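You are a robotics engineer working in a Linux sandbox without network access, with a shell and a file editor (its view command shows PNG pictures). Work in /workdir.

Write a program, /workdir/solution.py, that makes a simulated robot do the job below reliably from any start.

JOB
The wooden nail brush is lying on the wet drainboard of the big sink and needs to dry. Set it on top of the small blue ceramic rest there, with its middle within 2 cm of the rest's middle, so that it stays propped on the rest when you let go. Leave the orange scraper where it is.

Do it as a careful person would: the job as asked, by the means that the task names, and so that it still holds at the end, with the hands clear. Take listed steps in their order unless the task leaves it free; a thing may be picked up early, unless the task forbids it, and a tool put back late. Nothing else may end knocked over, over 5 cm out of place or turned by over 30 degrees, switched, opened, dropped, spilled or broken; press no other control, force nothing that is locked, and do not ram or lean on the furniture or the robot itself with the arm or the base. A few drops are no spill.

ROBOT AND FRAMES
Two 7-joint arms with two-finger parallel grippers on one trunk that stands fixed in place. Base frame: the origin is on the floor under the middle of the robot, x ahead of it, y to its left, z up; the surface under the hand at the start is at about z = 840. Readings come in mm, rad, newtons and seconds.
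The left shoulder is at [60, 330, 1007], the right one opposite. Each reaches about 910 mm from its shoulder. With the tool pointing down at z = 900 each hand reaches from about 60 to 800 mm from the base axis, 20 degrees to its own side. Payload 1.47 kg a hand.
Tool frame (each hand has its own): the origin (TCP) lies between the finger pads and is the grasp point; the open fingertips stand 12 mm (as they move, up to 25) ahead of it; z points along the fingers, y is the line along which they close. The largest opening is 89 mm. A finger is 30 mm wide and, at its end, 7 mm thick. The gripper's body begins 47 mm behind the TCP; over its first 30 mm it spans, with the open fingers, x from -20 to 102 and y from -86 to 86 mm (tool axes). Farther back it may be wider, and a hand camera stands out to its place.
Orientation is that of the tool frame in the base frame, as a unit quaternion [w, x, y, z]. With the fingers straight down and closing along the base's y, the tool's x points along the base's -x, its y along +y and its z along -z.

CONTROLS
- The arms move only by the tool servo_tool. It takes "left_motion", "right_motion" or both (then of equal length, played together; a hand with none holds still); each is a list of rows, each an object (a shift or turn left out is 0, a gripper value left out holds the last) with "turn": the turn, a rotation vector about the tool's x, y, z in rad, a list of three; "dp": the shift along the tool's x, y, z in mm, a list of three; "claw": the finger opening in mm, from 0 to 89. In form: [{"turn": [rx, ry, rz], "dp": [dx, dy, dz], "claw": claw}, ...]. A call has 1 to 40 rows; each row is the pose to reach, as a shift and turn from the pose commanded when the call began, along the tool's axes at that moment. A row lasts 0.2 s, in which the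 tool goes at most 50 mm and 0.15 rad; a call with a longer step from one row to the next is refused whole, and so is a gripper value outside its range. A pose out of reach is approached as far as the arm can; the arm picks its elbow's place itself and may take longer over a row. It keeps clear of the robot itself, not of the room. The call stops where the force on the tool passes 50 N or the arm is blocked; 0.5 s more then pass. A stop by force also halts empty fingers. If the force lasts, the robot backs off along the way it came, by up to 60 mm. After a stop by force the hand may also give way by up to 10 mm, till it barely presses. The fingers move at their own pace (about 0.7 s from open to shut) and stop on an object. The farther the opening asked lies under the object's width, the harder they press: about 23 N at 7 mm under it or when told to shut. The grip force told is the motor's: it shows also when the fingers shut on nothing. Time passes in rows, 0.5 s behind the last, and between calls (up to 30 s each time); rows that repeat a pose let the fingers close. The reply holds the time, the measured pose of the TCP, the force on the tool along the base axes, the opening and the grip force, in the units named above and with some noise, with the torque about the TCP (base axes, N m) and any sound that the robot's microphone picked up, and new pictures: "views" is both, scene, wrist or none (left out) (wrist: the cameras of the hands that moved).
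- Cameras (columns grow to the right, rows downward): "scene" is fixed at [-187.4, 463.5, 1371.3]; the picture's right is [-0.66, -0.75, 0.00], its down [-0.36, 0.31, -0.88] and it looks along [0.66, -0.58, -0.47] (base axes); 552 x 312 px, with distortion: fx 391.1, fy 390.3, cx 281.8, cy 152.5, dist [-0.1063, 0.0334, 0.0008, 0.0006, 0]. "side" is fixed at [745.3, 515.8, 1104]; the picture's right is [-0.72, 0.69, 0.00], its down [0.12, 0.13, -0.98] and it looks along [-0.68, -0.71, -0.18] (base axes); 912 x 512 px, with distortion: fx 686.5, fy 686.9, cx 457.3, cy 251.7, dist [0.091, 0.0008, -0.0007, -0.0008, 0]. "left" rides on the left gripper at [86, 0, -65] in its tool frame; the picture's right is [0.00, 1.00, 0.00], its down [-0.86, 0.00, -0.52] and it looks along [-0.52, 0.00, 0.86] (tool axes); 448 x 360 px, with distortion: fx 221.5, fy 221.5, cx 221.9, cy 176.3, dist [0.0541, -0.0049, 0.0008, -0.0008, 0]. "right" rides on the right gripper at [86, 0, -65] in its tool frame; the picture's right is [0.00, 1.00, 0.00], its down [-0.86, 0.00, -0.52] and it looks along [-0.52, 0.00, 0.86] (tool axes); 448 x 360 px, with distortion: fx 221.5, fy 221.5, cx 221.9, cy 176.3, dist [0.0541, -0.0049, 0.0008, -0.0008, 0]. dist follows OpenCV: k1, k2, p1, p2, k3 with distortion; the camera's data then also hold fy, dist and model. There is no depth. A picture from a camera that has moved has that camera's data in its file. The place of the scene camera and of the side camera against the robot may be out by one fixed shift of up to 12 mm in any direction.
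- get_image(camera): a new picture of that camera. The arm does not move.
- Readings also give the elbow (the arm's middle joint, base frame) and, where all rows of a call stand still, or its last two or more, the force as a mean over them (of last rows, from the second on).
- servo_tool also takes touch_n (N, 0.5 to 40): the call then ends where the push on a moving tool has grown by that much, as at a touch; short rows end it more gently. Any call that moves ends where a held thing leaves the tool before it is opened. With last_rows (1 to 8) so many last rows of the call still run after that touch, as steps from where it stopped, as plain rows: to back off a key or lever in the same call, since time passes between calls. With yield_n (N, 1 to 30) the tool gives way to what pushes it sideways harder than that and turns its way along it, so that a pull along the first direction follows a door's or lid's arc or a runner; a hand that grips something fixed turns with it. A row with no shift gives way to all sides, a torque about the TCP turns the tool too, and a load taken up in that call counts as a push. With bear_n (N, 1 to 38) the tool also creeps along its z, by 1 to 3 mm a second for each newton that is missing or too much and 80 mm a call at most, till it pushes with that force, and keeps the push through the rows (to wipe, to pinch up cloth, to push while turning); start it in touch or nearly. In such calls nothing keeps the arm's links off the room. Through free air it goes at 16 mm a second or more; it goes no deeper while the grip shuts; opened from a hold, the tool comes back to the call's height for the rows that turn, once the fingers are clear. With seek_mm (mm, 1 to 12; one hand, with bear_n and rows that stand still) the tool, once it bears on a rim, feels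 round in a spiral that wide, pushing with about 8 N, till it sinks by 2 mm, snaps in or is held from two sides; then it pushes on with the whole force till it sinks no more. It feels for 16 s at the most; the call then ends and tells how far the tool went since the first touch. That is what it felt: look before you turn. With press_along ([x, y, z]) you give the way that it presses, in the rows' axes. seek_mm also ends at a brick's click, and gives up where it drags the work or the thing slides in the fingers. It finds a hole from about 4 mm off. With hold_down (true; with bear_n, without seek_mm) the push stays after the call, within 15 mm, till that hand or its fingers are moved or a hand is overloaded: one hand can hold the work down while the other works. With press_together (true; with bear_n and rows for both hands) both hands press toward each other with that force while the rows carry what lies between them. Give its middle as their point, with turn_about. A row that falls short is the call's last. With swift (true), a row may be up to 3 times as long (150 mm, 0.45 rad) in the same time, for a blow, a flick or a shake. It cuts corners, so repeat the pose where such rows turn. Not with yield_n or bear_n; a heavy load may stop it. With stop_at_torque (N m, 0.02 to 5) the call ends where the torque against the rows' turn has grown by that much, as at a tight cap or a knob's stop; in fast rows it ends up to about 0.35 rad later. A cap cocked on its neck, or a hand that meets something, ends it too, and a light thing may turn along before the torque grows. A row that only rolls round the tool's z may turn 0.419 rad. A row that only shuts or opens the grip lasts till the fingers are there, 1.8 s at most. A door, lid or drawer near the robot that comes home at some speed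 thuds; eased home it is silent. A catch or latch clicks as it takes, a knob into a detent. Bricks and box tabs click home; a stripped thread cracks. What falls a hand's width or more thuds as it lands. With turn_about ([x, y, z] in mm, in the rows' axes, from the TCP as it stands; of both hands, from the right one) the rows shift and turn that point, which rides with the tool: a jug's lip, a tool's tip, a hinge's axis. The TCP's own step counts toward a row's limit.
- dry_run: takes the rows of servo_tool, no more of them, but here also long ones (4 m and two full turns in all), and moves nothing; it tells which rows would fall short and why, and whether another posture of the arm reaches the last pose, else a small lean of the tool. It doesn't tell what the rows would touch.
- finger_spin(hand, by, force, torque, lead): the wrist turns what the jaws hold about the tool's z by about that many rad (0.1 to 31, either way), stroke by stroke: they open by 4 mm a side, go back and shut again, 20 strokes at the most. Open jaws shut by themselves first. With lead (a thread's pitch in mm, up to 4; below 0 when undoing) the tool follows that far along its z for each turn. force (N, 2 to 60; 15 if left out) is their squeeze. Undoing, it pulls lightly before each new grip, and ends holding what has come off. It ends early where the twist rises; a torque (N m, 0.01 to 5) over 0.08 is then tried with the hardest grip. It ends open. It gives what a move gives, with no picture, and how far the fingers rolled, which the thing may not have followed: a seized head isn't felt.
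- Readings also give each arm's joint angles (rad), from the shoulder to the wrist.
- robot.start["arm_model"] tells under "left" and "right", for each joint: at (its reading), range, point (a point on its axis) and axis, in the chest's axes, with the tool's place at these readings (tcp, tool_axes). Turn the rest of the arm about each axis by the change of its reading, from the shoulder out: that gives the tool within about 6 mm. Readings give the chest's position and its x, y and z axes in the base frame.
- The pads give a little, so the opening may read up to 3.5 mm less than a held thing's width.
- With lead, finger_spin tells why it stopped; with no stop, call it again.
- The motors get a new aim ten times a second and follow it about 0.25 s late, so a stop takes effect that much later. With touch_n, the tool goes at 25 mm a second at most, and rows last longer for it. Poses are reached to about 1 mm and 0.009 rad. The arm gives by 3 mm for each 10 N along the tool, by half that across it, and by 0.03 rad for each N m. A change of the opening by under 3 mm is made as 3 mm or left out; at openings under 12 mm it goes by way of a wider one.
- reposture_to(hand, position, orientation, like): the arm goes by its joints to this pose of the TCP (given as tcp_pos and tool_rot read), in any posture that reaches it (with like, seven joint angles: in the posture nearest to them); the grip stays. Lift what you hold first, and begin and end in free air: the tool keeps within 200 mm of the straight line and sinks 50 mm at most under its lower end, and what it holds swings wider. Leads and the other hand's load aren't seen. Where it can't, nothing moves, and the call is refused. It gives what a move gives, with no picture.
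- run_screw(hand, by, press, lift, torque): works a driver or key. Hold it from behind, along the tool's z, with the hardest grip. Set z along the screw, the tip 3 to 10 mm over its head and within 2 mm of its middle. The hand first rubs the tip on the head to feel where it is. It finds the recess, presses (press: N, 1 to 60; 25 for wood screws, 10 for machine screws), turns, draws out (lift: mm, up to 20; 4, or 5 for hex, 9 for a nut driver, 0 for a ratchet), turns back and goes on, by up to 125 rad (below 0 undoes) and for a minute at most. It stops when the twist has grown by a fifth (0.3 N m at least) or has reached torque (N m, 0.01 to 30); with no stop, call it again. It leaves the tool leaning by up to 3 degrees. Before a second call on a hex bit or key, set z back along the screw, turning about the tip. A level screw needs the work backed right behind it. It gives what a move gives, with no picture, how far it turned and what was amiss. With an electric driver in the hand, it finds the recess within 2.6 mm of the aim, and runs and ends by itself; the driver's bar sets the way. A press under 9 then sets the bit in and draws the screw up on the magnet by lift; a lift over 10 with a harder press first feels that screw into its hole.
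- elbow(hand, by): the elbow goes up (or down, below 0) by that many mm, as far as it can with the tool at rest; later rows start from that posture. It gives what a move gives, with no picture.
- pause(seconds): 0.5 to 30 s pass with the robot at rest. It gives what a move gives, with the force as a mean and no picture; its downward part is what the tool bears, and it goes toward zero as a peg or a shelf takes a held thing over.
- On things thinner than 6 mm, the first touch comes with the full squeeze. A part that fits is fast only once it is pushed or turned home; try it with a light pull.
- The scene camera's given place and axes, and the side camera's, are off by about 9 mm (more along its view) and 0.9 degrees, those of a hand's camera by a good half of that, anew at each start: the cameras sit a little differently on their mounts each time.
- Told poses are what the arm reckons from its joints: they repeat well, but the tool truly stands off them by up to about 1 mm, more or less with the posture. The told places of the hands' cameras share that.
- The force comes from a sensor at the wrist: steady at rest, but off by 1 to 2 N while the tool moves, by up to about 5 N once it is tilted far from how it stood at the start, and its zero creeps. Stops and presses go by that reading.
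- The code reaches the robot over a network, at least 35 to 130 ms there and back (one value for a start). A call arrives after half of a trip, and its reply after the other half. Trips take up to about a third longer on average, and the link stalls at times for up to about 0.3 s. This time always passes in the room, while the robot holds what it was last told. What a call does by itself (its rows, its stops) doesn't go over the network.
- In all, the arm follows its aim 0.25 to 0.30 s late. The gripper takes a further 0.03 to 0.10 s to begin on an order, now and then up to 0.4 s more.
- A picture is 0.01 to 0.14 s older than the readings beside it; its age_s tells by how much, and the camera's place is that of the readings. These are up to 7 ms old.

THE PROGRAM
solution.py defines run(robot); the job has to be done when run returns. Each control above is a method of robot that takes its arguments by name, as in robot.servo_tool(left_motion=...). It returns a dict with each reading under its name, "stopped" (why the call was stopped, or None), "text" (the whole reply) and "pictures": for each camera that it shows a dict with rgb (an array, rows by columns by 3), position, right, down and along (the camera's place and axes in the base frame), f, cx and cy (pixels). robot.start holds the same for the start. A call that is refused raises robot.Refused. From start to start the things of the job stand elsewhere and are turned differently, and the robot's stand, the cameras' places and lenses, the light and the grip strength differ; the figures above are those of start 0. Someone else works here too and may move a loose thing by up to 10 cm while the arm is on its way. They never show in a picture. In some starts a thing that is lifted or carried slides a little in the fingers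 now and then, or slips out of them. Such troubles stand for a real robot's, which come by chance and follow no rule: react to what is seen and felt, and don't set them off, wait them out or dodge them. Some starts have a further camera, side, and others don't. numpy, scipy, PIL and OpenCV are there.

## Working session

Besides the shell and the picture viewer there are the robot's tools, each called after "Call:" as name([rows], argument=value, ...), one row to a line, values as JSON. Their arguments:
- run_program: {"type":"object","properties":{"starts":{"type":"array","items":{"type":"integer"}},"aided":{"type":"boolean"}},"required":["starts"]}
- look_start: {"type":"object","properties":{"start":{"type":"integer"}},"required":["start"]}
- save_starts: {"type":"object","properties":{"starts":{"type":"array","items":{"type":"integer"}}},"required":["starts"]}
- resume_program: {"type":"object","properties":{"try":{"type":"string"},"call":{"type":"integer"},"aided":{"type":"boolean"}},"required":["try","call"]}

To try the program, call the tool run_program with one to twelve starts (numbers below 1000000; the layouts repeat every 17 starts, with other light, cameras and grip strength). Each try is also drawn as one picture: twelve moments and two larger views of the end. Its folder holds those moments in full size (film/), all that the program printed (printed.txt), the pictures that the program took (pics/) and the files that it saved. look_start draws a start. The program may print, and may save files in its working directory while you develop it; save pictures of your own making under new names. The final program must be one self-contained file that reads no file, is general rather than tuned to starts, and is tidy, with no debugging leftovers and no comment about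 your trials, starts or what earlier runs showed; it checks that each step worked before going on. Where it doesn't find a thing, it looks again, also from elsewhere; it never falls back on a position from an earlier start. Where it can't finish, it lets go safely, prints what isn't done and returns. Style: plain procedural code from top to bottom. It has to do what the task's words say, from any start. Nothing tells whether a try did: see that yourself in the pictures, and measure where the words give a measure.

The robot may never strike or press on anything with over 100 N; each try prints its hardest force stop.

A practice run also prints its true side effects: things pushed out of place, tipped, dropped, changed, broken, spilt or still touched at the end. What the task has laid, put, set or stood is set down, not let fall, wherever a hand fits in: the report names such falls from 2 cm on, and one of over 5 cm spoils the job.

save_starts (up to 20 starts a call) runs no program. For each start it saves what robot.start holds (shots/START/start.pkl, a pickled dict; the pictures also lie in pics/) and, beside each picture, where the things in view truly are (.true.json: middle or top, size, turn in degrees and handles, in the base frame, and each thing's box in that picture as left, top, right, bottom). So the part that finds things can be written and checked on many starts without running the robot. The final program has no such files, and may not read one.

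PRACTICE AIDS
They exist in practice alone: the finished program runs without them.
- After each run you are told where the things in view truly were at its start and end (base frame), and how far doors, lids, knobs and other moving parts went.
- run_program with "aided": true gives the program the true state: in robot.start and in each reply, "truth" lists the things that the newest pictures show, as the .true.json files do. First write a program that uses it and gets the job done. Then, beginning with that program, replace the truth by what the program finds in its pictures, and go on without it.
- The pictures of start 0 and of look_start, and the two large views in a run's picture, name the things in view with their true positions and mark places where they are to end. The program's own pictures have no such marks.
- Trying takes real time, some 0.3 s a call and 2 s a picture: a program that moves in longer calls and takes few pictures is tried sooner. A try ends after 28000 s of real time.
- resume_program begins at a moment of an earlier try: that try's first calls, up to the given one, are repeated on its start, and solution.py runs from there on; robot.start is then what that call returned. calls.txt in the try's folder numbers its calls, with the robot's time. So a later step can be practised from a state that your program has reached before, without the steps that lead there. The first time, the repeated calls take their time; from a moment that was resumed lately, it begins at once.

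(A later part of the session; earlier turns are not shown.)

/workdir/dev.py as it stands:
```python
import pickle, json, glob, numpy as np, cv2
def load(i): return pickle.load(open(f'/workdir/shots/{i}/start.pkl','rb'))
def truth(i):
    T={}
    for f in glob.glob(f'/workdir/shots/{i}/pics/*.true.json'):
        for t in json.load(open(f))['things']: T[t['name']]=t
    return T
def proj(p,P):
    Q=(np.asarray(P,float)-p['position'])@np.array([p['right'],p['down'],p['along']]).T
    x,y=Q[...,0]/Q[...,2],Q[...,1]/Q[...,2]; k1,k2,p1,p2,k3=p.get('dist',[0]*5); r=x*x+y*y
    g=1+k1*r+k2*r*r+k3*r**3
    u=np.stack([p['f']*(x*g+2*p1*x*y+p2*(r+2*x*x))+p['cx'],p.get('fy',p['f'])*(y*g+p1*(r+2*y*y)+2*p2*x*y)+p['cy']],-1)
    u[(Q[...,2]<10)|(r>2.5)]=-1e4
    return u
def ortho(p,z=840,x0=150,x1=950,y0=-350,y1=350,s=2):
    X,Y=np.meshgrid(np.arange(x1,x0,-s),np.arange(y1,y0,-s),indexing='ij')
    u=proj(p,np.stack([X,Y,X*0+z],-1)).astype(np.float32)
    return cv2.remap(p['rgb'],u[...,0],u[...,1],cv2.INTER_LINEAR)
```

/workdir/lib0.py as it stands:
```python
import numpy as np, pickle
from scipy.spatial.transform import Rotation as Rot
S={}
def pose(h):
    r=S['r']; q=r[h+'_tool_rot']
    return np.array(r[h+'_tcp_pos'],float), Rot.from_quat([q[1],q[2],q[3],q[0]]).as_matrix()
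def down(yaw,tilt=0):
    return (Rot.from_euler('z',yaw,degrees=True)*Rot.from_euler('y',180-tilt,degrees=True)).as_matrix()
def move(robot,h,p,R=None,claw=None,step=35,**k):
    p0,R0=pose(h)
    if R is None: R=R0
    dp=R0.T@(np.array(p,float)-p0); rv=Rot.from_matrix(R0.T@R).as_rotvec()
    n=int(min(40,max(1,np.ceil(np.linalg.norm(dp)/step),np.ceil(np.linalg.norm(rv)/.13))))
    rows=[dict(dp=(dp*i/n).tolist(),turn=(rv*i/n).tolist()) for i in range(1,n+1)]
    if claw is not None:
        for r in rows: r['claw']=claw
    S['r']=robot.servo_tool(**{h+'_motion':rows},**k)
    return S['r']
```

Call:
run_program(starts=[0], aided=true)

```text
start 0: the program ran to its end; ended at 116 s after 66 calls; force stops 0; side effects: none; picture: runs/002_start0/film.png
truly, at the start (base frame, mm): nail brush middle [333.0, -35.0, 857.0], turned -180.0 degrees; chopstick rest middle [359.0, 134.0, 847.0], turned -17.0 degrees; dough scraper middle [549.0, 20.0, 841.0], turned 180.0 degrees
truly, at the end (base frame, mm): nail brush middle [333.0, -35.0, 857.0], turned -180.0 degrees; chopstick rest middle [359.0, 134.0, 847.0], turned -17.0 degrees; dough scraper middle [549.0, 20.0, 841.0], turned 180.0 degrees
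 much as was asked; the commanded pose now lies on the row's line, as far along as the tool got [-0.3, 0.5, 0.0]
side 50 [439.9, -167.4, 914.7] stopped in row 22 (right hand): the force on the tool changed by as much as was asked; the commanded pose now lies on the row's line, as far along as the tool got [-0.3, -0.1, 0.3]
top -160 [440.0, -160.4, 907.6] 43.5 stopped in row 28 (right hand): the force on the tool changed by as much as was asked; the commanded pose now lies on the row's line, as far along as the tool got [-0.1, -0.4, 0.0]
top -175 [440.1, -175.0, 921.5] 57.39999999999998 stopped in row 21 (right hand): the force on the tool changed by as much as was asked; the commanded pose now lies on the row's line, as far along as the tool got [-0.1, -0.2, 0.4]
top -190 [440.0, -189.2, 924.4] 60.299999999999955 stopped in row 20 (right hand): the force on the tool changed by as much as was asked; the commanded pose now lies on the row's line, as far along as the tool got [-0.3, -0.4, 0.5]
top -205 [440.5, -205.0, 920.7] 56.60000000000002 stopped in row 22 (right hand): the force on the tool changed by as much as was asked; the commanded pose now lies on the row's line, as far along as the tool got [-0.2, -0.7, 0.1]
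top -220 [440.3, -220.4, 904.0] 39.89999999999998 stopped in row 31 (right hand): the force on the tool changed by as much as was asked; the commanded pose now lies on the row's line, as far along as the tool got [-0.2, -0.2, 0.3]
claw 89 [439.5, 60.0, 852.6] 88.8 stopped in row 26 (right hand): the force on the tool changed by as much as was asked; the commanded pose now lies on the row's line, as far along as the tool got
claw 60 [441.1, 60.1, 861.2] 59.6 stopped in row 22 (right hand): the force on the tool changed by as much as was asked; the commanded pose now lies on the row's line, as far along as the tool got
claw 45 [440.0, 60.0, 863.8] 44.8 stopped in row 20 (right hand): the force on the tool changed by as much as was asked; the commanded pose now lies on the row's line, as far along as the tool got
claw 36 [440.0, 60.3, 864.5] 35.6 stopped in row 20 (right hand): the force on the tool changed by as much as was asked; the commanded pose now lies on the row's line, as far along as the tool got
dict_keys(['stopped', 'text', 'taken', 'truth', 'pictures'])
dict_keys(['stopped', 'text', 'taken', 'truth', 'pictures'])
dict_keys(['stopped', 'text', 'taken', 'truth', 'pictures'])
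dict_keys(['stopped', 'text', 'taken', 'truth', 'pictures'])
```

```bash
cd /workdir; ls runs/002_start0 runs/002_start0/pics; cut -c1-900 runs/002_start0/printed.txt | head -60
```

```text
runs/002_start0:
calls.txt
film
film.png
pics
printed.txt
side36.pkl
side45.pkl
side60.pkl
side89.pkl
solution.py

runs/002_start0/pics:
000_left.json
000_left.png
000_right.json
000_right.png
000_scene.json
000_scene.png
000_side.json
000_side.png
009_right.json
009_right.png
009_scene.json
009_scene.png
068_side.json
068_side.png
069_right.json
069_right.png
073_side.json
073_side.png
074_right.json
074_right.png
077_side.json
077_side.png
078_right.json
078_right.png
082_side.json
082_side.png
083_right.json
083_right.png
time: 2.4
left_tcp_pos: [300.4, 419.2, 1100.0]
left_tool_rot: [0.001, 0.0, 1.0, 0.0]
left_force: [0.3, -0.2, -0.2]
left_wrist_torque: [0.04, 0.04, 0.0]
left_gripper_width: 88.8
left_grasp_force: 0.1
left_joint angles: [1.147, -1.244, -0.614, 2.201, -0.653, 2.021, -2.538]
left_elbow: [-20.9, 583.1, 1142.0]
right_tcp_pos: [380.1, -94.4, 1100.4]
right_tool_rot: [0.0, 0.0, 1.0, 0.0]
right_force: [-0.1, -0.1, 0.1]
right_wrist_torque: [0.01, -0.02, 0.0]
right_gripper_width: 88.8
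right_grasp_force: 0.1
right_joint angles: [0.812, -0.271, -0.148, 1.936, -0.04, 1.475, -2.47]
right_elbow: [46.2, -355.9, 1303.0]
left joints allow a turn about the tool's z of: [1.222, -6.283]
chest position: [0.0, -0.1, 1007.1]
chest axes: [[1.0, 0.0, 0.0], [0.0, 1.0, 0.0], [0.0, 0.0, 1.0]]
{'stopped': None, 'text': 'every row is in reach', 'every row is in reach': '', 'truth': [{'name': 'nail brush', 'centre': [333.0, -35.0, 857.0], 'size': [95.0, 36.0, 34.0], 'yaw': -180.0, 'tilt': 0, 'foot_top_z': [840.0, 874.0]}, {'name': 'chopstick rest', 'centre': [359.0, 134.0, 847.0], 'size': [52.0, 16.0, 15.0], 'yaw': -17.0, 'tilt': 0, 'foot_top_z': [840.0, 855.0]}, {'name': 'dough scraper', 'centre': [549.0, 20.0, 841.0], 'size': [120.0, 80.0, 3.0], 'yaw': 180.0, 'tilt': 0, 'foot_top_z': [840.0, 843.0]}], 'pictures': {}}
{'stopped': None, 'text': 'every row is in reach', 'every row is in reach': '', 'truth': [{'name': 'nail brush', 'centre': [333.0, -35.0, 857.0], 'size': [95.0, 36.0, 34.0], 'yaw': -180.0, 'tilt': 0, 'foot_top_z': [840.0, 874.0]}, {'name': 'chopstick rest', 'centre': [359.0, 134.0, 847.0], 'size': [52.0, 16.0, 15.0], 'yaw': -17.0, 'tilt': 0, 'foot_top_z': [840.0, 855.0]}, {'name': 'dough scraper', 'centre': [549.0, 20.0, 841.0], 'size': [120.0, 80.0, 3.0], 'yaw': 180.0, 'tilt': 0, 'foot_top_z': [840.0, 843.0]}], 'pictures': {}}
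{'stopped': None, 'text': 'right hand would fall short: row 1 (row 1: the arm is stretched; short by 184.0 mm and 0.0 rad; no clear posture reaches the last pose from here)', 'right hand would fall short': 'row 1 (row 1: the arm is stretched; short by 184.0 mm and 0.0 rad; no clear posture reaches the last pose from here)', 'truth': [{'name': 'nail brush', 'centre': [333.0, -35.0, 857.0], 'size': [95.0, 36.0, 34.0], 'yaw': -180.0, 'tilt': 0, 'foot_top_z': [840.0, 874.0]}, {'name': 'chopstick rest', 'centre': [359.0, 134.0, 847.0], 'size': [52.0, 16.0, 15.0], 'yaw': -17.0, 'tilt': 0, 'foot_top_z': [840.0, 855.0]}, {'name': 'dough scraper', 'centre': [549.0, 20.0, 841.0], 'size': [120.0, 80.0, 3.0], 'yaw': 180.0, 'tilt': 0, 'foot_top_z': [840.0, 843.0]}], 'pictures': {}}
{'stopped': None, 'text': 'right hand would fall short: row 2 (row 2: joint 1, 7 at its end (1 is at the shoulder); short by 1.0 mm and 1.292 rad; another posture of the arm reaches the last pose)', 'right hand would fall short': 'row 2 (row 2: joint 1, 7 at its end (1 is at the shoulder); short by 1.0 mm and 1.292 rad; another posture of the arm reaches the last pose)', 'truth': [{'name': 'nail brush', 'centre': [333.0, -35.0, 857.0], 'size': [95.0, 36.0, 34.0], 'yaw': -180.0, 'tilt': 0, 'foot_top_z': [840.0, 874.0]}, {'name': 'chopstick rest', 'centre': [359.0, 134.0, 847.0], 'size': [52.0, 16.0, 15.0], 'yaw': -17.0, 'tilt': 0, 'foot_top_z': [840.0, 855.0]}, {'name': 'dough scraper', 'centre': [549.0, 20.0, 841.0], 'size': [120.0, 80.0, 3.0], 'yaw': 180.0, 'tilt': 0, 'foot_top_z': [840.0, 843.0]}], 'pictures': {}}
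time: 7.5
left_tcp_pos: [301.0, 419.8, 1100.2]
left_tool_rot: [0.001, 0.0, 1.0, 0.0]
left_force: [-0.3, -0.5, -0.2]
left_wrist_torque: [0.07, -0.05, 0.0]
left_gripper_width: 88.8
left_grasp_force: 0.0
left_joint angles: [1.147, -1.244, -0.614, 2.199, -0.654, 2.021, -2.541]
left_elbow: [-20.9, 583.1, 1142.0]
right_tcp_pos: [440.2, -99.9, 864.1]
right_tool_rot: [-0.001, 0.0, 1.0, -0.001]
right_force: [-0.3, -0.1, 0.4]
right_wrist_torque: [0.01, -0.03, 0.0]
right_gripper_width: 0.0
right_grasp_force: 18.7
right_joint angles: [0.745, 0.063, -0.201, 2.286, 0.016, 0.798, -2.609]
right_elbow: [117.8, -290.0, 1295.8]
right joints allow a turn about the tool's z of: [5.585, -0.349]
chest position: [0.0, -0.1, 1007.1]
chest axes: [[1.0, 0.0, 0.0], [0.0, 1.0, 0.0], [0.0, 0.0, 1.0]]
stopped in row 7 (right hand): the force on the tool changed by as much as was asked; the commanded pose now lies on the row's line, as far along as the tool got
side 5 [440.2, -154.2, 870.0] stopped in row 15 (right hand): the force on the tool changed by as much as was asked; the commanded pose now lies on the row's line, as far along as the tool got [-0.4, -0.2, 0.7]
side 20 [440.5, -157.3, 884.5] stopped in row 16 (right hand): the force on the tool changed by as much as was asked; the commanded pose now lies on the row's line, as far along as the tool got [0.0, 0.5, 0.0]
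side 35 [440.2, -157.3, 898.7] stopped in row 16 (right hand): the force on the tool changed by as much as was asked; the commanded pose now lies on the row's line, as far along as the tool got [-0.3, 0.5, 0.0]
side 50 [439.9, -167.4, 914.7] stopped in row 22 (right hand): the force on the tool changed by as much as was asked; the commanded pose now lies on the row's line, as far along as the tool got [-0.3, -0.1, 0.3]
top -160 [440.0, -160.4, 907.6] 43.5 stopped in row 28 (right hand): the force on the tool changed by as much as was asked; the commanded pose now lies on the row's line, as far along as the tool got [-0.1, -0.4, 0.0]
top -175 [440.1, -175.0, 921.5] 57.39999999999998 stopped in row 21 (right hand): the force on the tool changed by as much as was asked; the commanded pose now lies on the row's line, as far along as the tool got [-0.1, -0.2, 0.4]
top -190 [440.0, -189.2, 924.4] 60.299999999999955 stopped in row 20 (right hand): the force on the tool changed by as much as was asked; the commanded pose now lies on the row's line, as far along as the tool got [-0.3, -0.4, 0.5]
top -205 [440.5, -205.0, 920.7] 56.60000000000002 stopped in row 22 (right hand): the force on the tool changed by as much as was asked; the commanded pose now lies on the row's line, as far along as the tool got [-0.2, -0.7, 0.1]
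top -220 [440.3, -220.4, 904.0] 39.89999999999998 stopped in row 31 (right hand): the force on the tool changed by as much as was asked; the commanded pose now lies on the row's line, as far along as the tool got [-0.2, -0.2, 0.3]
claw 89 [439.5, 60.0, 852.6] 88.8 stopped in row 26 (right hand): the force on the tool changed by as much as was asked; the commanded pose now lies on the row's line, as far along as the tool got
claw 60 [441.1, 60.1, 861.2] 59.6 stopped in row 22 (right hand): the force on the tool changed by as much as was asked; the commanded pose now lies on the row's line, as far along as the tool got
claw 45 [440.0, 60.0, 863.8] 44.8 stopped in row 20 (right hand): the force on the tool changed by as much as was asked; the commanded pose now lies on the row's line, as far along as the tool got
claw 36 [440.0, 60.3, 864.5] 35.6 stopped in row 20 (right hand): the force on the tool changed by as much as was asked; the commanded pose now lies on the row's line, as far along as the tool got
dict_keys(['stopped', 'text', 'taken', 'truth', 'pictures'])
dict_keys(['stopped', 'text', 'taken', 'truth', 'pictures'])
```

```bash
cd /workdir; python3 - <<'E'
import cv2,numpy as np
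d='runs/002_start0/pics/'
a=[cv2.resize(cv2.imread(d+f'{n:03d}_side.png')[40:400,230:680],None,fx=1,fy=1) for n in (68,73,77,82)]
b=[cv2.resize(cv2.imread(d+f'{n:03d}_right.png'),(450,360)) for n in (69,74,78,83)]
cv2.imwrite('v/g.png',np.vstack([np.hstack(a),np.hstack(b)]))
E
```

```text
(no output)
```

View /workdir/v/g.png

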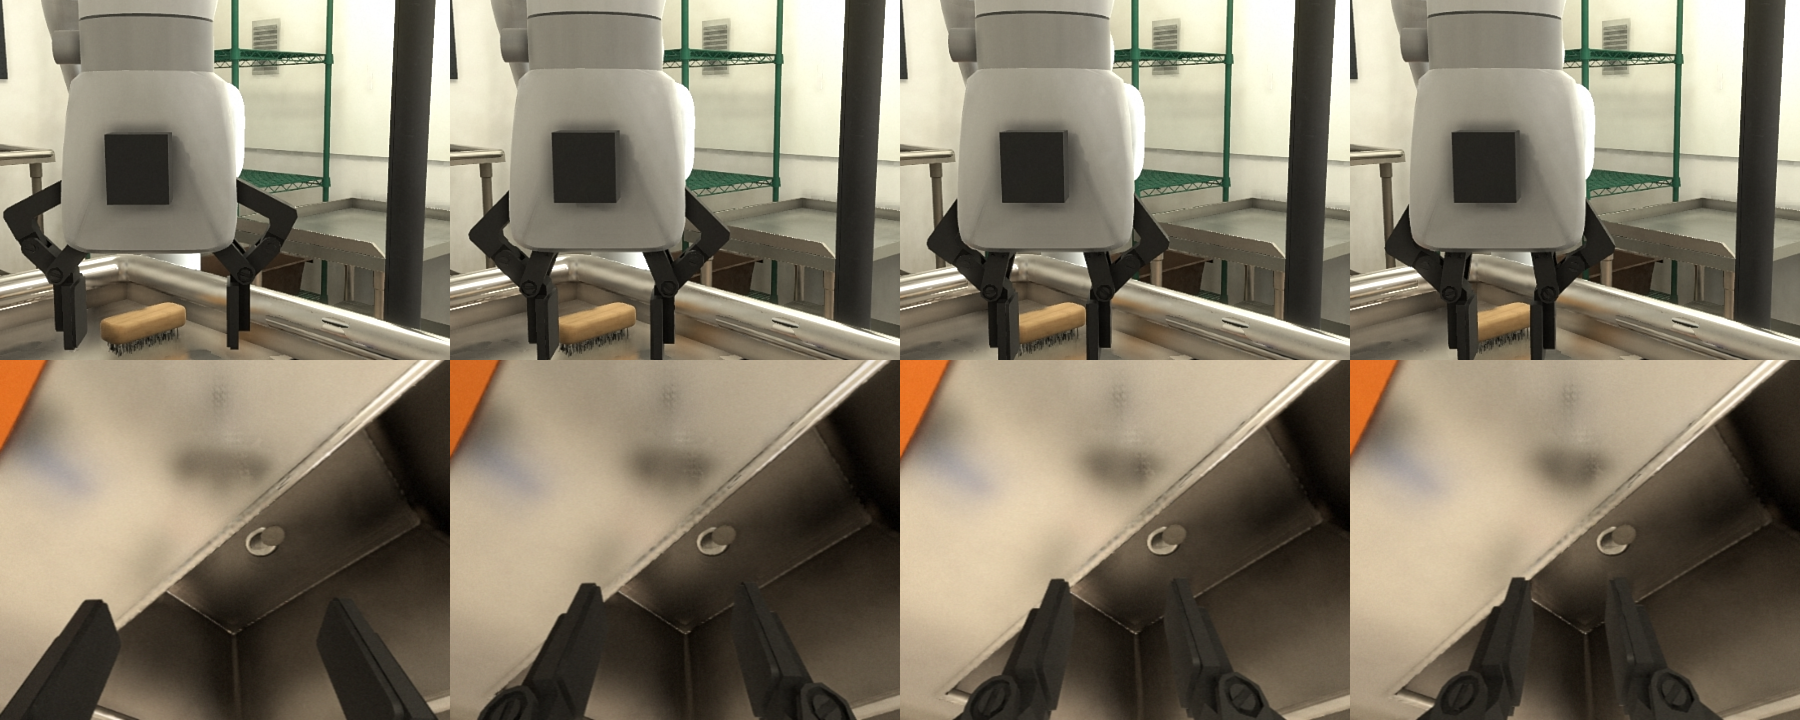

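```bash
cd /workdir; python3 - <<'E'
from dev import *
ims=[]
for i,c in ((15,'scene'),(15,'side'),(0,'scene'),(14,'side')):
    p=load(i)['pictures'][c]; print(i,c,p['position'],p['along'])
    ims.append(cv2.resize(p['rgb'],(912,512),interpolation=cv2.INTER_CUBIC))
cv2.imwrite('v/o.png',np.vstack([np.hstack(ims[:2]),np.hstack(ims[2:])])[...,::-1])
for i in range(17):
    s=load(i); print(i,[(c,np.round(p['position']).tolist()) for c,p in s['pictures'].items() if c in('scene','side')], s['pictures']['left']['dist'],s['pictures']['right']['dist'],s['pictures']['right']['cx'])
E
```

```text
15 scene [ 819.3  593.8 1402.2] [-0.3598 -0.795  -0.4883]
15 side [ 106.3  640.2 1297.2] [ 0.3591 -0.8706 -0.3364]
0 scene [-187.4  463.5 1371.3] [ 0.6623 -0.5808 -0.4733]
14 side [1380.3  128.8 1275.2] [-0.9484 -0.1236 -0.2919]
0 [('scene', [-187.0, 464.0, 1371.0]), ('side', [745.0, 516.0, 1104.0])] [ 0.0541 -0.0049  0.0008 -0.0008  0.    ] [ 0.0541 -0.0049  0.0008 -0.0008  0.    ] 221.9
1 [('scene', [791.0, 478.0, 1385.0]), ('side', [851.0, -359.0, 1274.0])] [ 0.0541 -0.0049  0.0008 -0.0008  0.    ] [ 0.0541 -0.0049  0.0008 -0.0008  0.    ] 221.9
2 [('scene', [782.0, -328.0, 1383.0]), ('side', [642.0, 677.0, 1174.0])] [ 0.0541 -0.0049  0.0008 -0.0008  0.    ] [ 0.0541 -0.0049  0.0008 -0.0008  0.    ] 221.9
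3 [('scene', [794.0, 303.0, 1426.0]), ('side', [890.0, -434.0, 1117.0])] [ 0.0541 -0.0049  0.0008 -0.0008  0.    ] [ 0.0541 -0.0049  0.0008 -0.0008  0.    ] 221.9
4 [('scene', [659.0, 582.0, 1408.0]), ('side', [758.0, -521.0, 1238.0])] [ 0.0541 -0.0049  0.0008 -0.0008  0.    ] [ 0.0541 -0.0049  0.0008 -0.0008  0.    ] 221.9
5 [('scene', [735.0, 475.0, 1493.0]), ('side', [780.0, -264.0, 1107.0])] [ 0.0541 -0.0049  0.0008 -0.0008  0.    ] [ 0.0541 -0.0049  0.0008 -0.0008  0.    ] 221.9
6 [('scene', [876.0, -14.0, 1561.0]), ('side', [836.0, 725.0, 1170.0])] [ 0.0541 -0.0049  0.0008 -0.0008  0.    ] [ 0.0541 -0.0049  0.0008 -0.0008  0.    ] 221.9
7 [('scene', [892.0, 388.0, 1365.0]), ('side', [885.0, -438.0, 1149.0])] [ 0.0541 -0.0049  0.0008 -0.0008  0.    ] [ 0.0541 -0.0049  0.0008 -0.0008  0.    ] 221.9
8 [('scene', [677.0, 464.0, 1507.0]), ('side', [667.0, -653.0, 1156.0])] [ 0.0541 -0.0049  0.0008 -0.0008  0.    ] [ 0.0541 -0.0049  0.0008 -0.0008  0.    ] 221.9
9 [('scene', [744.0, 186.0, 1597.0]), ('side', [606.0, 592.0, 1113.0])] [ 0.0541 -0.0049  0.0008 -0.0008  0.    ] [ 0.0541 -0.0049  0.0008 -0.0008  0.    ] 221.9
10 [('scene', [844.0, 133.0, 1347.0]), ('side', [-258.0, 391.0, 1278.0])] [ 0.0541 -0.0049  0.0008 -0.0008  0.    ] [ 0.0541 -0.0049  0.0008 -0.0008  0.    ] 221.9
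11 [('scene', [821.0, 152.0, 1529.0]), ('side', [802.0, -848.0, 1319.0])] [ 0.0541 -0.0049  0.0008 -0.0008  0.    ] [ 0.0541 -0.0049  0.0008 -0.0008  0.    ] 221.9
12 [('scene', [694.0, -112.0, 1512.0]), ('side', [761.0, 343.0, 1141.0])] [ 0.0541 -0.0049  0.0008 -0.0008  0.    ] [ 0.0541 -0.0049  0.0008 -0.0008  0.    ] 221.9
13 [('scene', [785.0, 385.0, 1424.0]), ('side', [617.0, -667.0, 1229.0])] [ 0.0541 -0.0049  0.0008 -0.0008  0.    ] [ 0.0541 -0.0049  0.0008 -0.0008  0.    ] 221.9
14 [('scene', [683.0, -334.0, 1523.0]), ('side', [1380.0, 129.0, 1275.0])] [ 0.0541 -0.0049  0.0008 -0.0008  0.    ] [ 0.0541 -0.0049  0.0008 -0.0008  0.    ] 221.9
15 [('scene', [819.0, 594.0, 1402.0]), ('side', [106.0, 640.0, 1297.0])] [ 0.0541 -0.0049  0.0008 -0.0008  0.    ] [ 0.0541 -0.0049  0.0008 -0.0008  0.    ] 221.9
16 [('scene', [612.0, -289.0, 1420.0]), ('side', [849.0, 538.0, 1147.0])] [ 0.0541 -0.0049  0.0008 -0.0008  0.    ] [ 0.0541 -0.0049  0.0008 -0.0008  0.    ] 221.9
```

View /workdir/v/o.png

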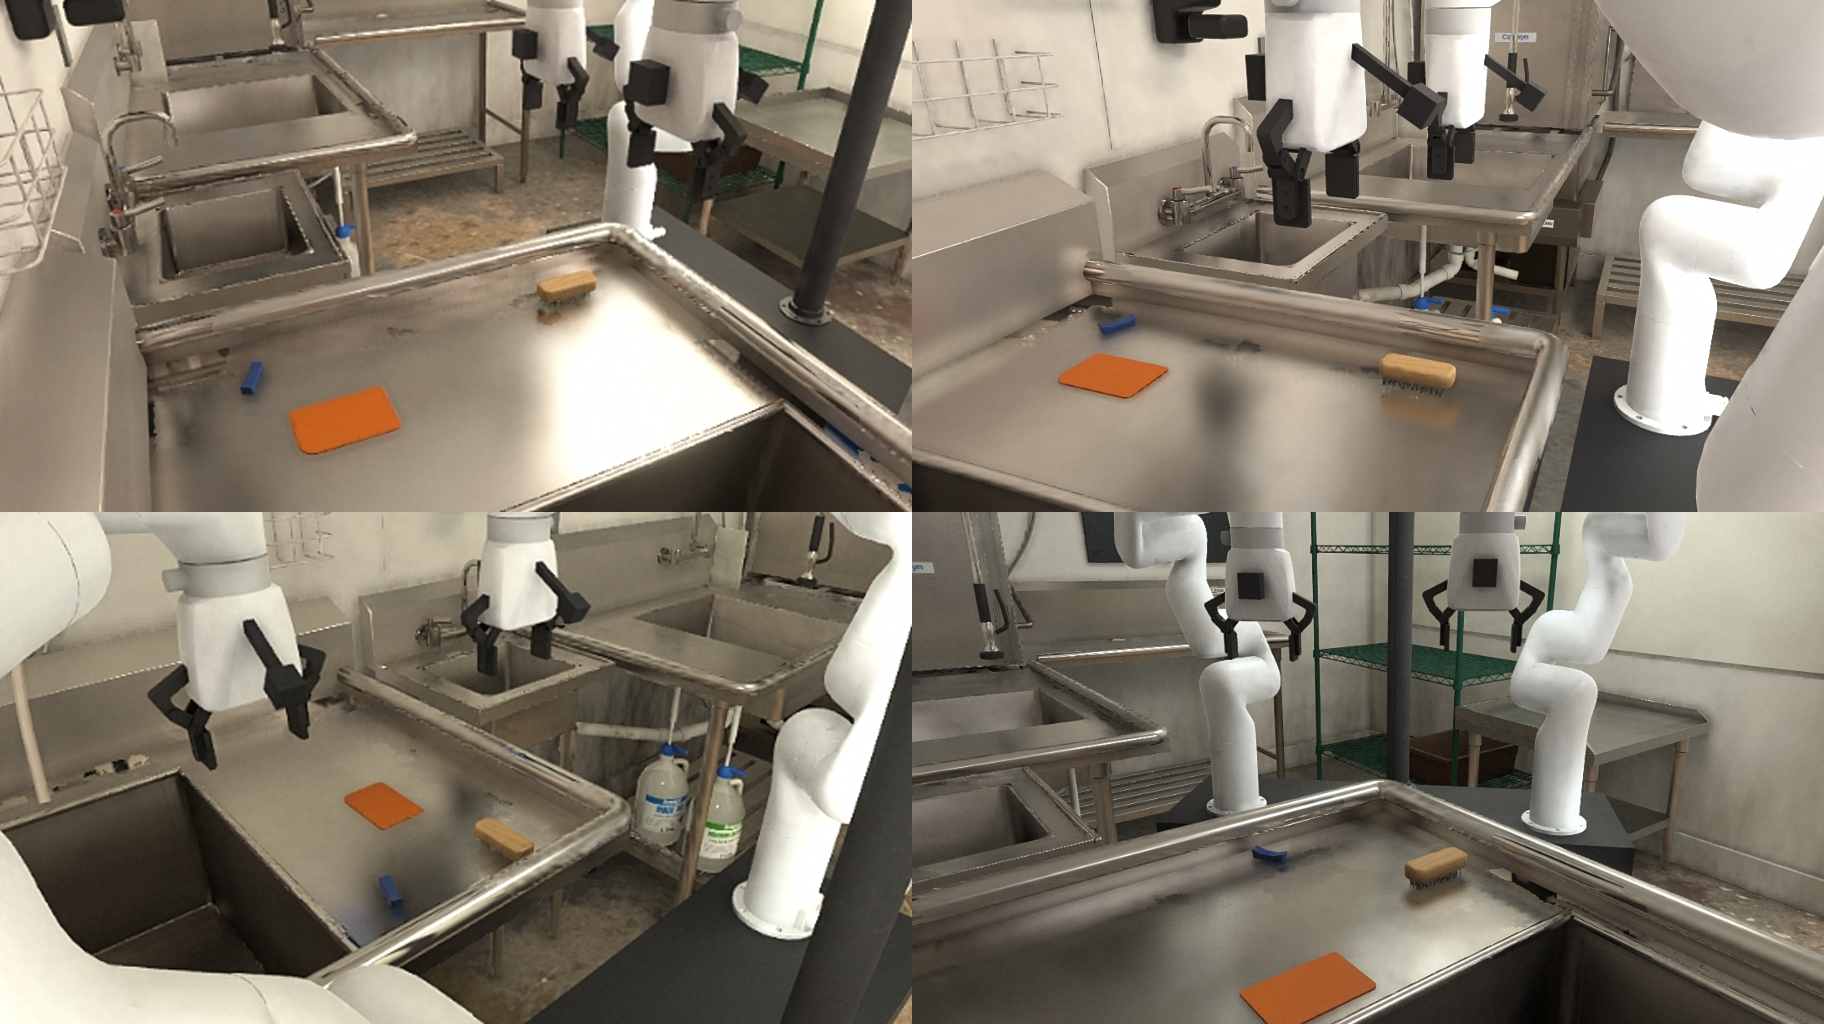

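```bash
cd /workdir; cat lib0.py > solution.py; cat >> solution.py <<'E'
def run(robot):
    S['r']=robot.start
    h='right'
    T={t['name']:t for t in robot.start['truth']}
    move(robot,'left',[280,440,1100])
    log=[]
    def snap(tag):
        r=robot.pause(seconds=.5); S['r']=r
        g=robot.get_image(camera=h); log.append((tag,{k:v for k,v in r.items() if k!='pictures'},g['pictures'][h],g['truth']))
    move(robot,h,[430,20,1200],down(0,0)); snap('survey')
    b=np.array(T['nail brush']['centre']); c=np.array(T['chopstick rest']['centre'])
    for yaw in (0,-60,-120,-180,-240):
        R=down(yaw)
        move(robot,h,b+[0,0,130],R); snap('brush')
        move(robot,h,c+[0,0,110]-60*R[:,0],R); snap('rest')
    for yaw in (-180,-90,0):
        R=down(yaw,25)
        move(robot,h,b+[0,0,110],R); snap('brush')
        move(robot,h,c+[0,0,110]-20*R[:,0],R); snap('rest')
    move(robot,h,b+[0,0,80],down(0),claw=58); snap('brush')
    pickle.dump((T,log),open('log.pkl','wb'))
    if abs(c[0]-359)<1 and abs(c[1]-134)<1:
        move(robot,h,[360,50,960],down(0),claw=0)
        move(robot,h,[320,50,895])
        r=move(robot,h,[250,50,895],touch_n=3,step=2); print('front',r['right_tcp_pos'],r['stopped'])
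        move(robot,h,[360,50,960])
        move(robot,h,[450,190,880])
        for y in (205,215,222,229,236):
            move(robot,h,[450,y,880])
            r=move(robot,h,[450,y,855],touch_n=3,step=2); print('edge',r['right_tcp_pos'],r['stopped'])
            move(robot,h,[450,y,880])
        move(robot,h,[500,0,1000])
        move(robot,h,[700,-90,950],down(0,-0))
        move(robot,h,[700,-90,980],down(-180,0))
        move(robot,h,[780,-90,940],down(-180,-45)); print(S['r']['text']); print(pose(h))
        robot.get_image(camera='scene')
E
```

```text
(no output)
```

Call:
run_program(starts=[0,2,10,13], aided=true)

```text
start 0: the program ran to its end; ended at 110 s after 80 calls; force stops 0; side effects: none; picture: runs/003_start0/film.png
truly, at the start (base frame, mm): nail brush middle [333.0, -35.0, 857.0], turned -180.0 degrees; chopstick rest middle [359.0, 134.0, 847.0], turned -17.0 degrees; dough scraper middle [549.0, 20.0, 841.0], turned 180.0 degrees
truly, at the end (base frame, mm): nail brush middle [355.0, -94.0, 857.0], turned -177.0 degrees; chopstick rest middle [359.0, 134.0, 847.0], turned -17.0 degrees; dough scraper middle [549.0, 20.0, 841.0], turned 180.0 degrees
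truly, parts that move: sanitize bay drain poppet slides from 0 (shut) to 22 (open) mm: -0 at the start, -0 to -0 on the way, -0 at the end; hand sink hot tap turns from 0 (shut) to 80 (open) degrees: 0 at the start, 0 to 0 on the way, 0 at the end
front [278.8, 50.0, 894.8] stopped in row 24 (right hand): the force on the tool changed by as much as was asked; the commanded pose now lies on the row's line, as far along as the tool got
edge [449.6, 205.3, 864.3] stopped in row 11 (right hand): the force on the tool changed by as much as was asked; the commanded pose now lies on the row's line, as far along as the tool got
edge [449.8, 215.3, 867.3] stopped in row 9 (right hand): the force on the tool changed by as much as was asked; the commanded pose now lies on the row's line, as far along as the tool got
edge [450.4, 221.9, 867.2] stopped in row 8 (right hand): the force on the tool changed by as much as was asked; the commanded pose now lies on the row's line, as far along as the tool got
edge [449.6, 230.5, 862.4] stopped in row 12 (right hand): the force on the tool changed by as much as was asked; the commanded pose now lies on the row's line, as far along as the tool got
edge [450.3, 236.5, 857.1] stopped in row 13 (right hand): the force on the tool changed by as much as was asked; the commanded pose now lies on the row's line, as far along as the tool got
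time: 109.9
left_tcp_pos: [279.8, 439.9, 1099.8]
left_tool_rot: [0.001, 0.0, 1.0, 0.0]
left_force: [-0.4, -0.3, 0.4]
left_wrist_torque: [0.03, -0.05, 0.0]
left_gripper_width: 88.8
left_grasp_force: 0.0
left_joint angles: [1.1, -1.306, -0.586, 2.211, -0.66, 2.079, -2.576]
left_elbow: [-36.9, 584.9, 1126.0]
right_tcp_pos: [779.4, -90.2, 938.4]
right_tool_rot: [-0.001, 0.925, -0.001, 0.38]
right_force: [-1.0, 0.4, 1.2]
right_wrist_torque: [-0.06, -0.01, -0.02]
right_gripper_width: 0.0
right_grasp_force: 17.9
right_joint angles: [0.785, 0.714, -0.545, 1.571, 0.061, 0.213, 0.436]
right_elbow: [239.0, -189.0, 1199.1]
right joints allow a turn about the tool's z of: [3.316, -4.189]
chest position: [0.0, -0.1, 1007.1]
chest axes: [[1.0, 0.0, 0.0], [0.0, 1.0, 0.0], [0.0, 0.0, 1.0]]
(array([779.4, -90.2, 938.4]), array([[ 0.7112058 , -0.00108997,  0.70298302],
       [-0.00260993, -0.999996  ,  0.00108997],
       [ 0.70297902, -0.00260993, -0.7112058 ]]))

start 2: the program ran to its end; ended at 63 s after 55 calls; force stops 0; side effects: none; picture: runs/003_start2/film.png
truly, at the start (base frame, mm): nail brush middle [374.0, 77.0, 857.0], turned 180.0 degrees; chopstick rest middle [549.0, 113.0, 847.0], turned 86.0 degrees; dough scraper middle [620.0, 125.0, 841.0], turned 180.0 degrees
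truly, at the end (base frame, mm): nail brush middle [374.0, 77.0, 857.0], turned 180.0 degrees; chopstick rest middle [549.0, 113.0, 847.0], turned 86.0 degrees; dough scraper middle [620.0, 125.0, 841.0], turned 180.0 degrees

start 10: the program ran to its end; ended at 61 s after 55 calls; force stops 0; side effects: none; picture: runs/003_start10/film.png
truly, at the start (base frame, mm): nail brush middle [421.0, 97.0, 857.0], turned 180.0 degrees; chopstick rest middle [310.0, 63.0, 847.0], turned 17.0 degrees; dough scraper middle [464.0, -30.0, 841.0], turned 180.0 degrees
truly, at the end (base frame, mm): nail brush middle [421.0, 97.0, 857.0], turned 180.0 degrees; chopstick rest middle [310.0, 63.0, 847.0], turned 17.0 degrees; dough scraper middle [464.0, -30.0, 841.0], turned 180.0 degrees

start 13: the program ran to its end; ended at 68 s after 55 calls; force stops 0; side effects: none; picture: runs/003_start13/film.png
truly, at the start (base frame, mm): nail brush middle [411.0, 13.0, 857.0], turned 180.0 degrees; chopstick rest middle [602.0, -75.0, 847.0], turned -6.0 degrees; dough scraper middle [682.0, 20.0, 841.0], turned 180.0 degrees
truly, at the end (base frame, mm): nail brush middle [411.0, 13.0, 857.0], turned 180.0 degrees; chopstick rest middle [602.0, -75.0, 847.0], turned -6.0 degrees; dough scraper middle [682.0, 20.0, 841.0], turned 180.0 degrees
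```

```bash
cd /workdir; python3 - <<'E'
from dev import *
for i in (0,2,10,13):
    T,log=pickle.load(open(f'runs/003_start{i}/log.pkl','rb'))
    print(i,[(round(l[1]['time']),[t['centre'][:2] for t in l[3] if t['name']=='nail brush']) for l in log])
    if i==2:
        ims=[l[2]['rgb'] for l in log][:18]
        ims=ims[:7]+ims[11:15]+ims[17:]
        cv2.imwrite('v/o.png',np.vstack([np.hstack(ims[k:k+4]) for k in (0,4,8)])[...,::-1])
E
```

```text
0 [(5, [[333.0, -35.0]]), (8, [[333.0, -35.0]]), (11, [[333.0, -35.0]]), (15, [[333.0, -35.0]]), (17, [[333.0, -35.0]]), (21, [[333.0, -35.0]]), (24, [[333.0, -35.0]]), (27, [[333.0, -35.0]]), (30, [[333.0, -35.0]]), (34, [[333.0, -35.0]]), (37, [[333.0, -35.0]]), (41, [[333.0, -35.0]]), (44, [[333.0, -35.0]]), (48, [[333.0, -35.0]]), (51, [[333.0, -35.0]]), (56, [[333.0, -35.0]]), (58, [[333.0, -35.0]]), (61, [[355.0, -94.0]])]
2 [(6, [[374.0, 77.0]]), (9, [[374.0, 77.0]]), (12, [[374.0, 77.0]]), (16, [[374.0, 77.0]]), (19, [[374.0, 77.0]]), (22, [[374.0, 77.0]]), (25, [[374.0, 77.0]]), (29, [[374.0, 77.0]]), (32, [[374.0, 77.0]]), (36, [[374.0, 77.0]]), (38, [[374.0, 77.0]]), (43, [[374.0, 77.0]]), (46, [[374.0, 77.0]]), (50, [[374.0, 77.0]]), (53, [[374.0, 77.0]]), (57, [[374.0, 77.0]]), (60, [[374.0, 77.0]]), (63, [[374.0, 77.0]])]
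10 [(5, [[421.0, 97.0]]), (8, [[421.0, 97.0]]), (11, [[421.0, 97.0]]), (14, [[421.0, 97.0]]), (17, [[421.0, 97.0]]), (21, [[421.0, 97.0]]), (24, [[421.0, 97.0]]), (28, [[421.0, 97.0]]), (31, [[421.0, 97.0]]), (34, [[421.0, 97.0]]), (37, [[421.0, 97.0]]), (41, [[421.0, 97.0]]), (44, [[421.0, 97.0]]), (48, [[421.0, 97.0]]), (51, [[421.0, 97.0]]), (55, [[421.0, 97.0]]), (58, [[421.0, 97.0]]), (61, [[421.0, 97.0]])]
13 [(7, [[411.0, 13.0]]), (10, [[411.0, 13.0]]), (14, [[411.0, 13.0]]), (18, [[411.0, 13.0]]), (22, [[411.0, 13.0]]), (25, [[411.0, 13.0]]), (28, [[411.0, 13.0]]), (32, [[411.0, 13.0]]), (35, [[411.0, 13.0]]), (39, [[411.0, 13.0]]), (42, [[411.0, 13.0]]), (46, [[411.0, 13.0]]), (50, [[411.0, 13.0]]), (54, [[411.0, 13.0]]), (58, [[411.0, 13.0]]), (62, [[411.0, 13.0]]), (65, [[411.0, 13.0]]), (68, [[411.0, 13.0]])]
```

View /workdir/v/o.png

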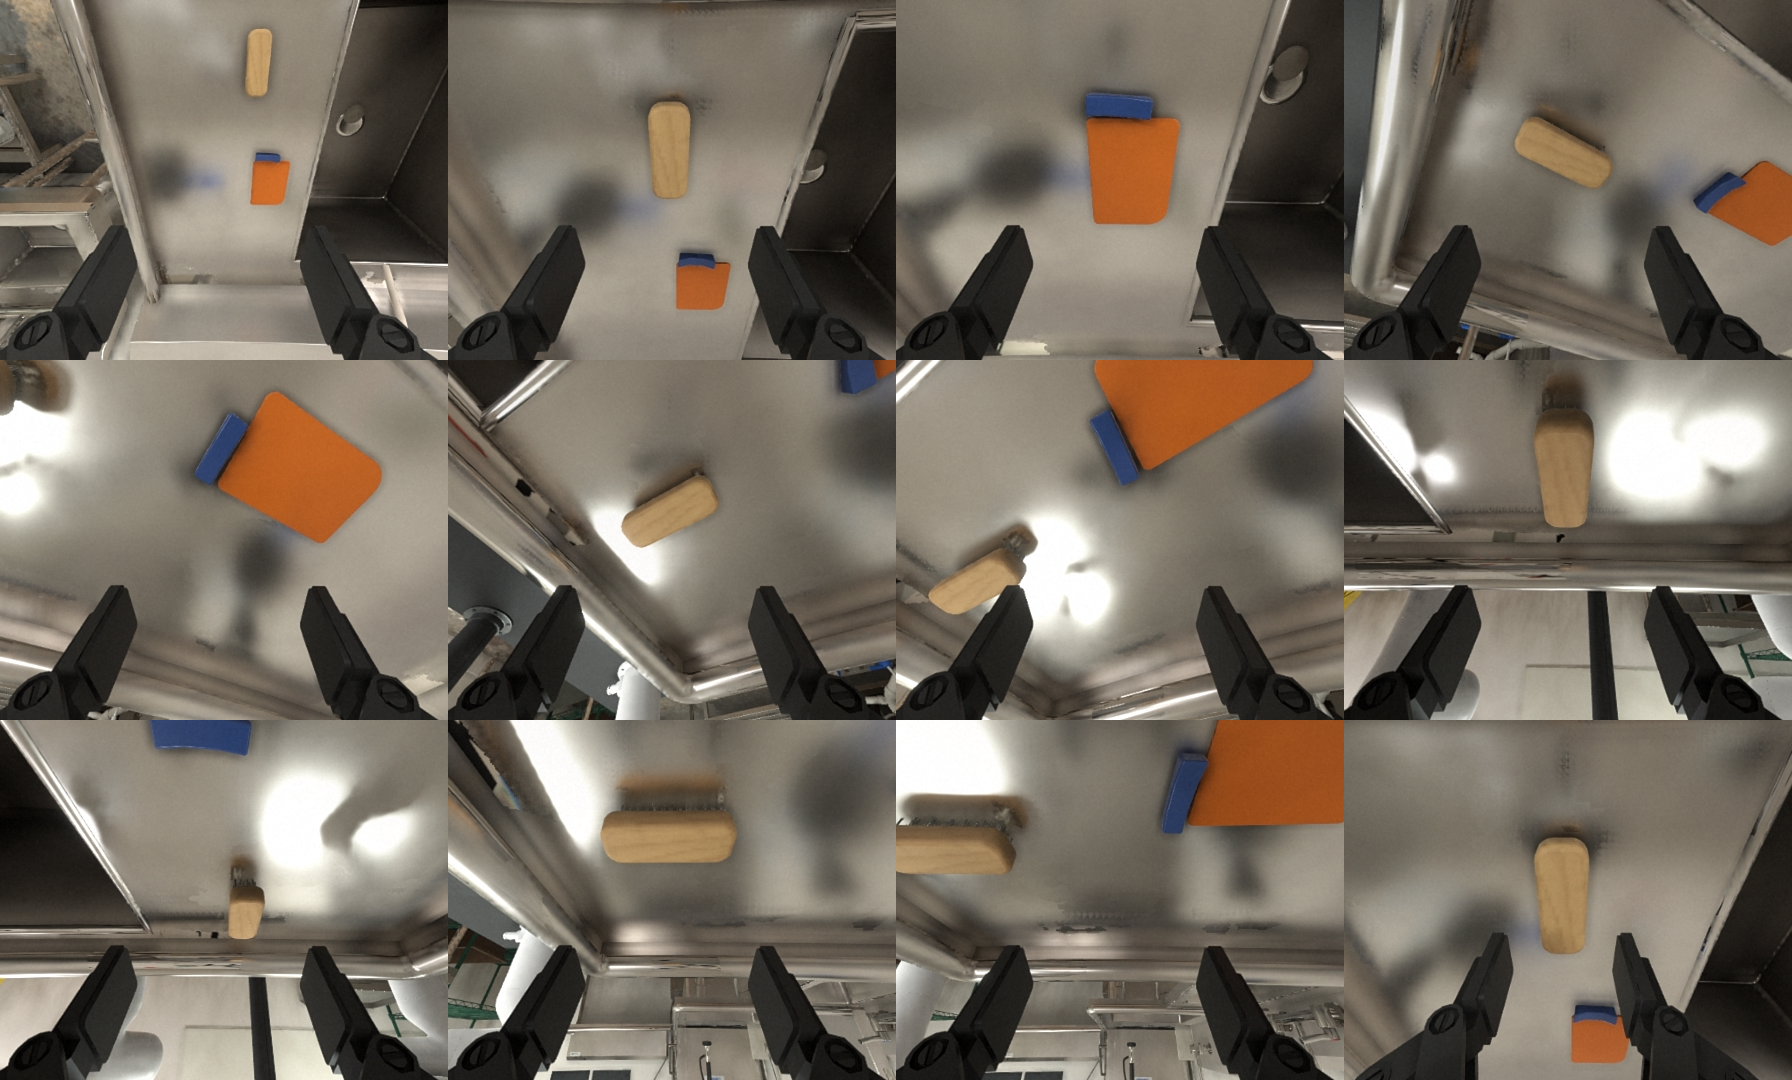

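```bash
cd /workdir; python3 - <<'E'
from dev import *
T,log=pickle.load(open(f'runs/003_start2/log.pkl','rb'))
T,l2=pickle.load(open(f'runs/003_start10/log.pkl','rb'))
def z(im,x,y,w=120,h=100): return cv2.resize(im[y:y+h,x:x+w],(600,500),interpolation=cv2.INTER_CUBIC)
a=[(255*(z(log[2][2]['rgb'],30,215)/255.)**.5).astype(np.uint8),(255*(z(log[2][2]['rgb'],290,215)/255.)**.5).astype(np.uint8),z(log[13][2]['rgb'],145,70,150,125)]
b=[z(log[4][2]['rgb'],165,40),z(log[17][2]['rgb'],140,110,150,125),z(log[14][2]['rgb'],230,20)]
cv2.imwrite('v/o.png',np.vstack([np.hstack(a),np.hstack(b)])[...,::-1])
E
```

```text
(no output)
```

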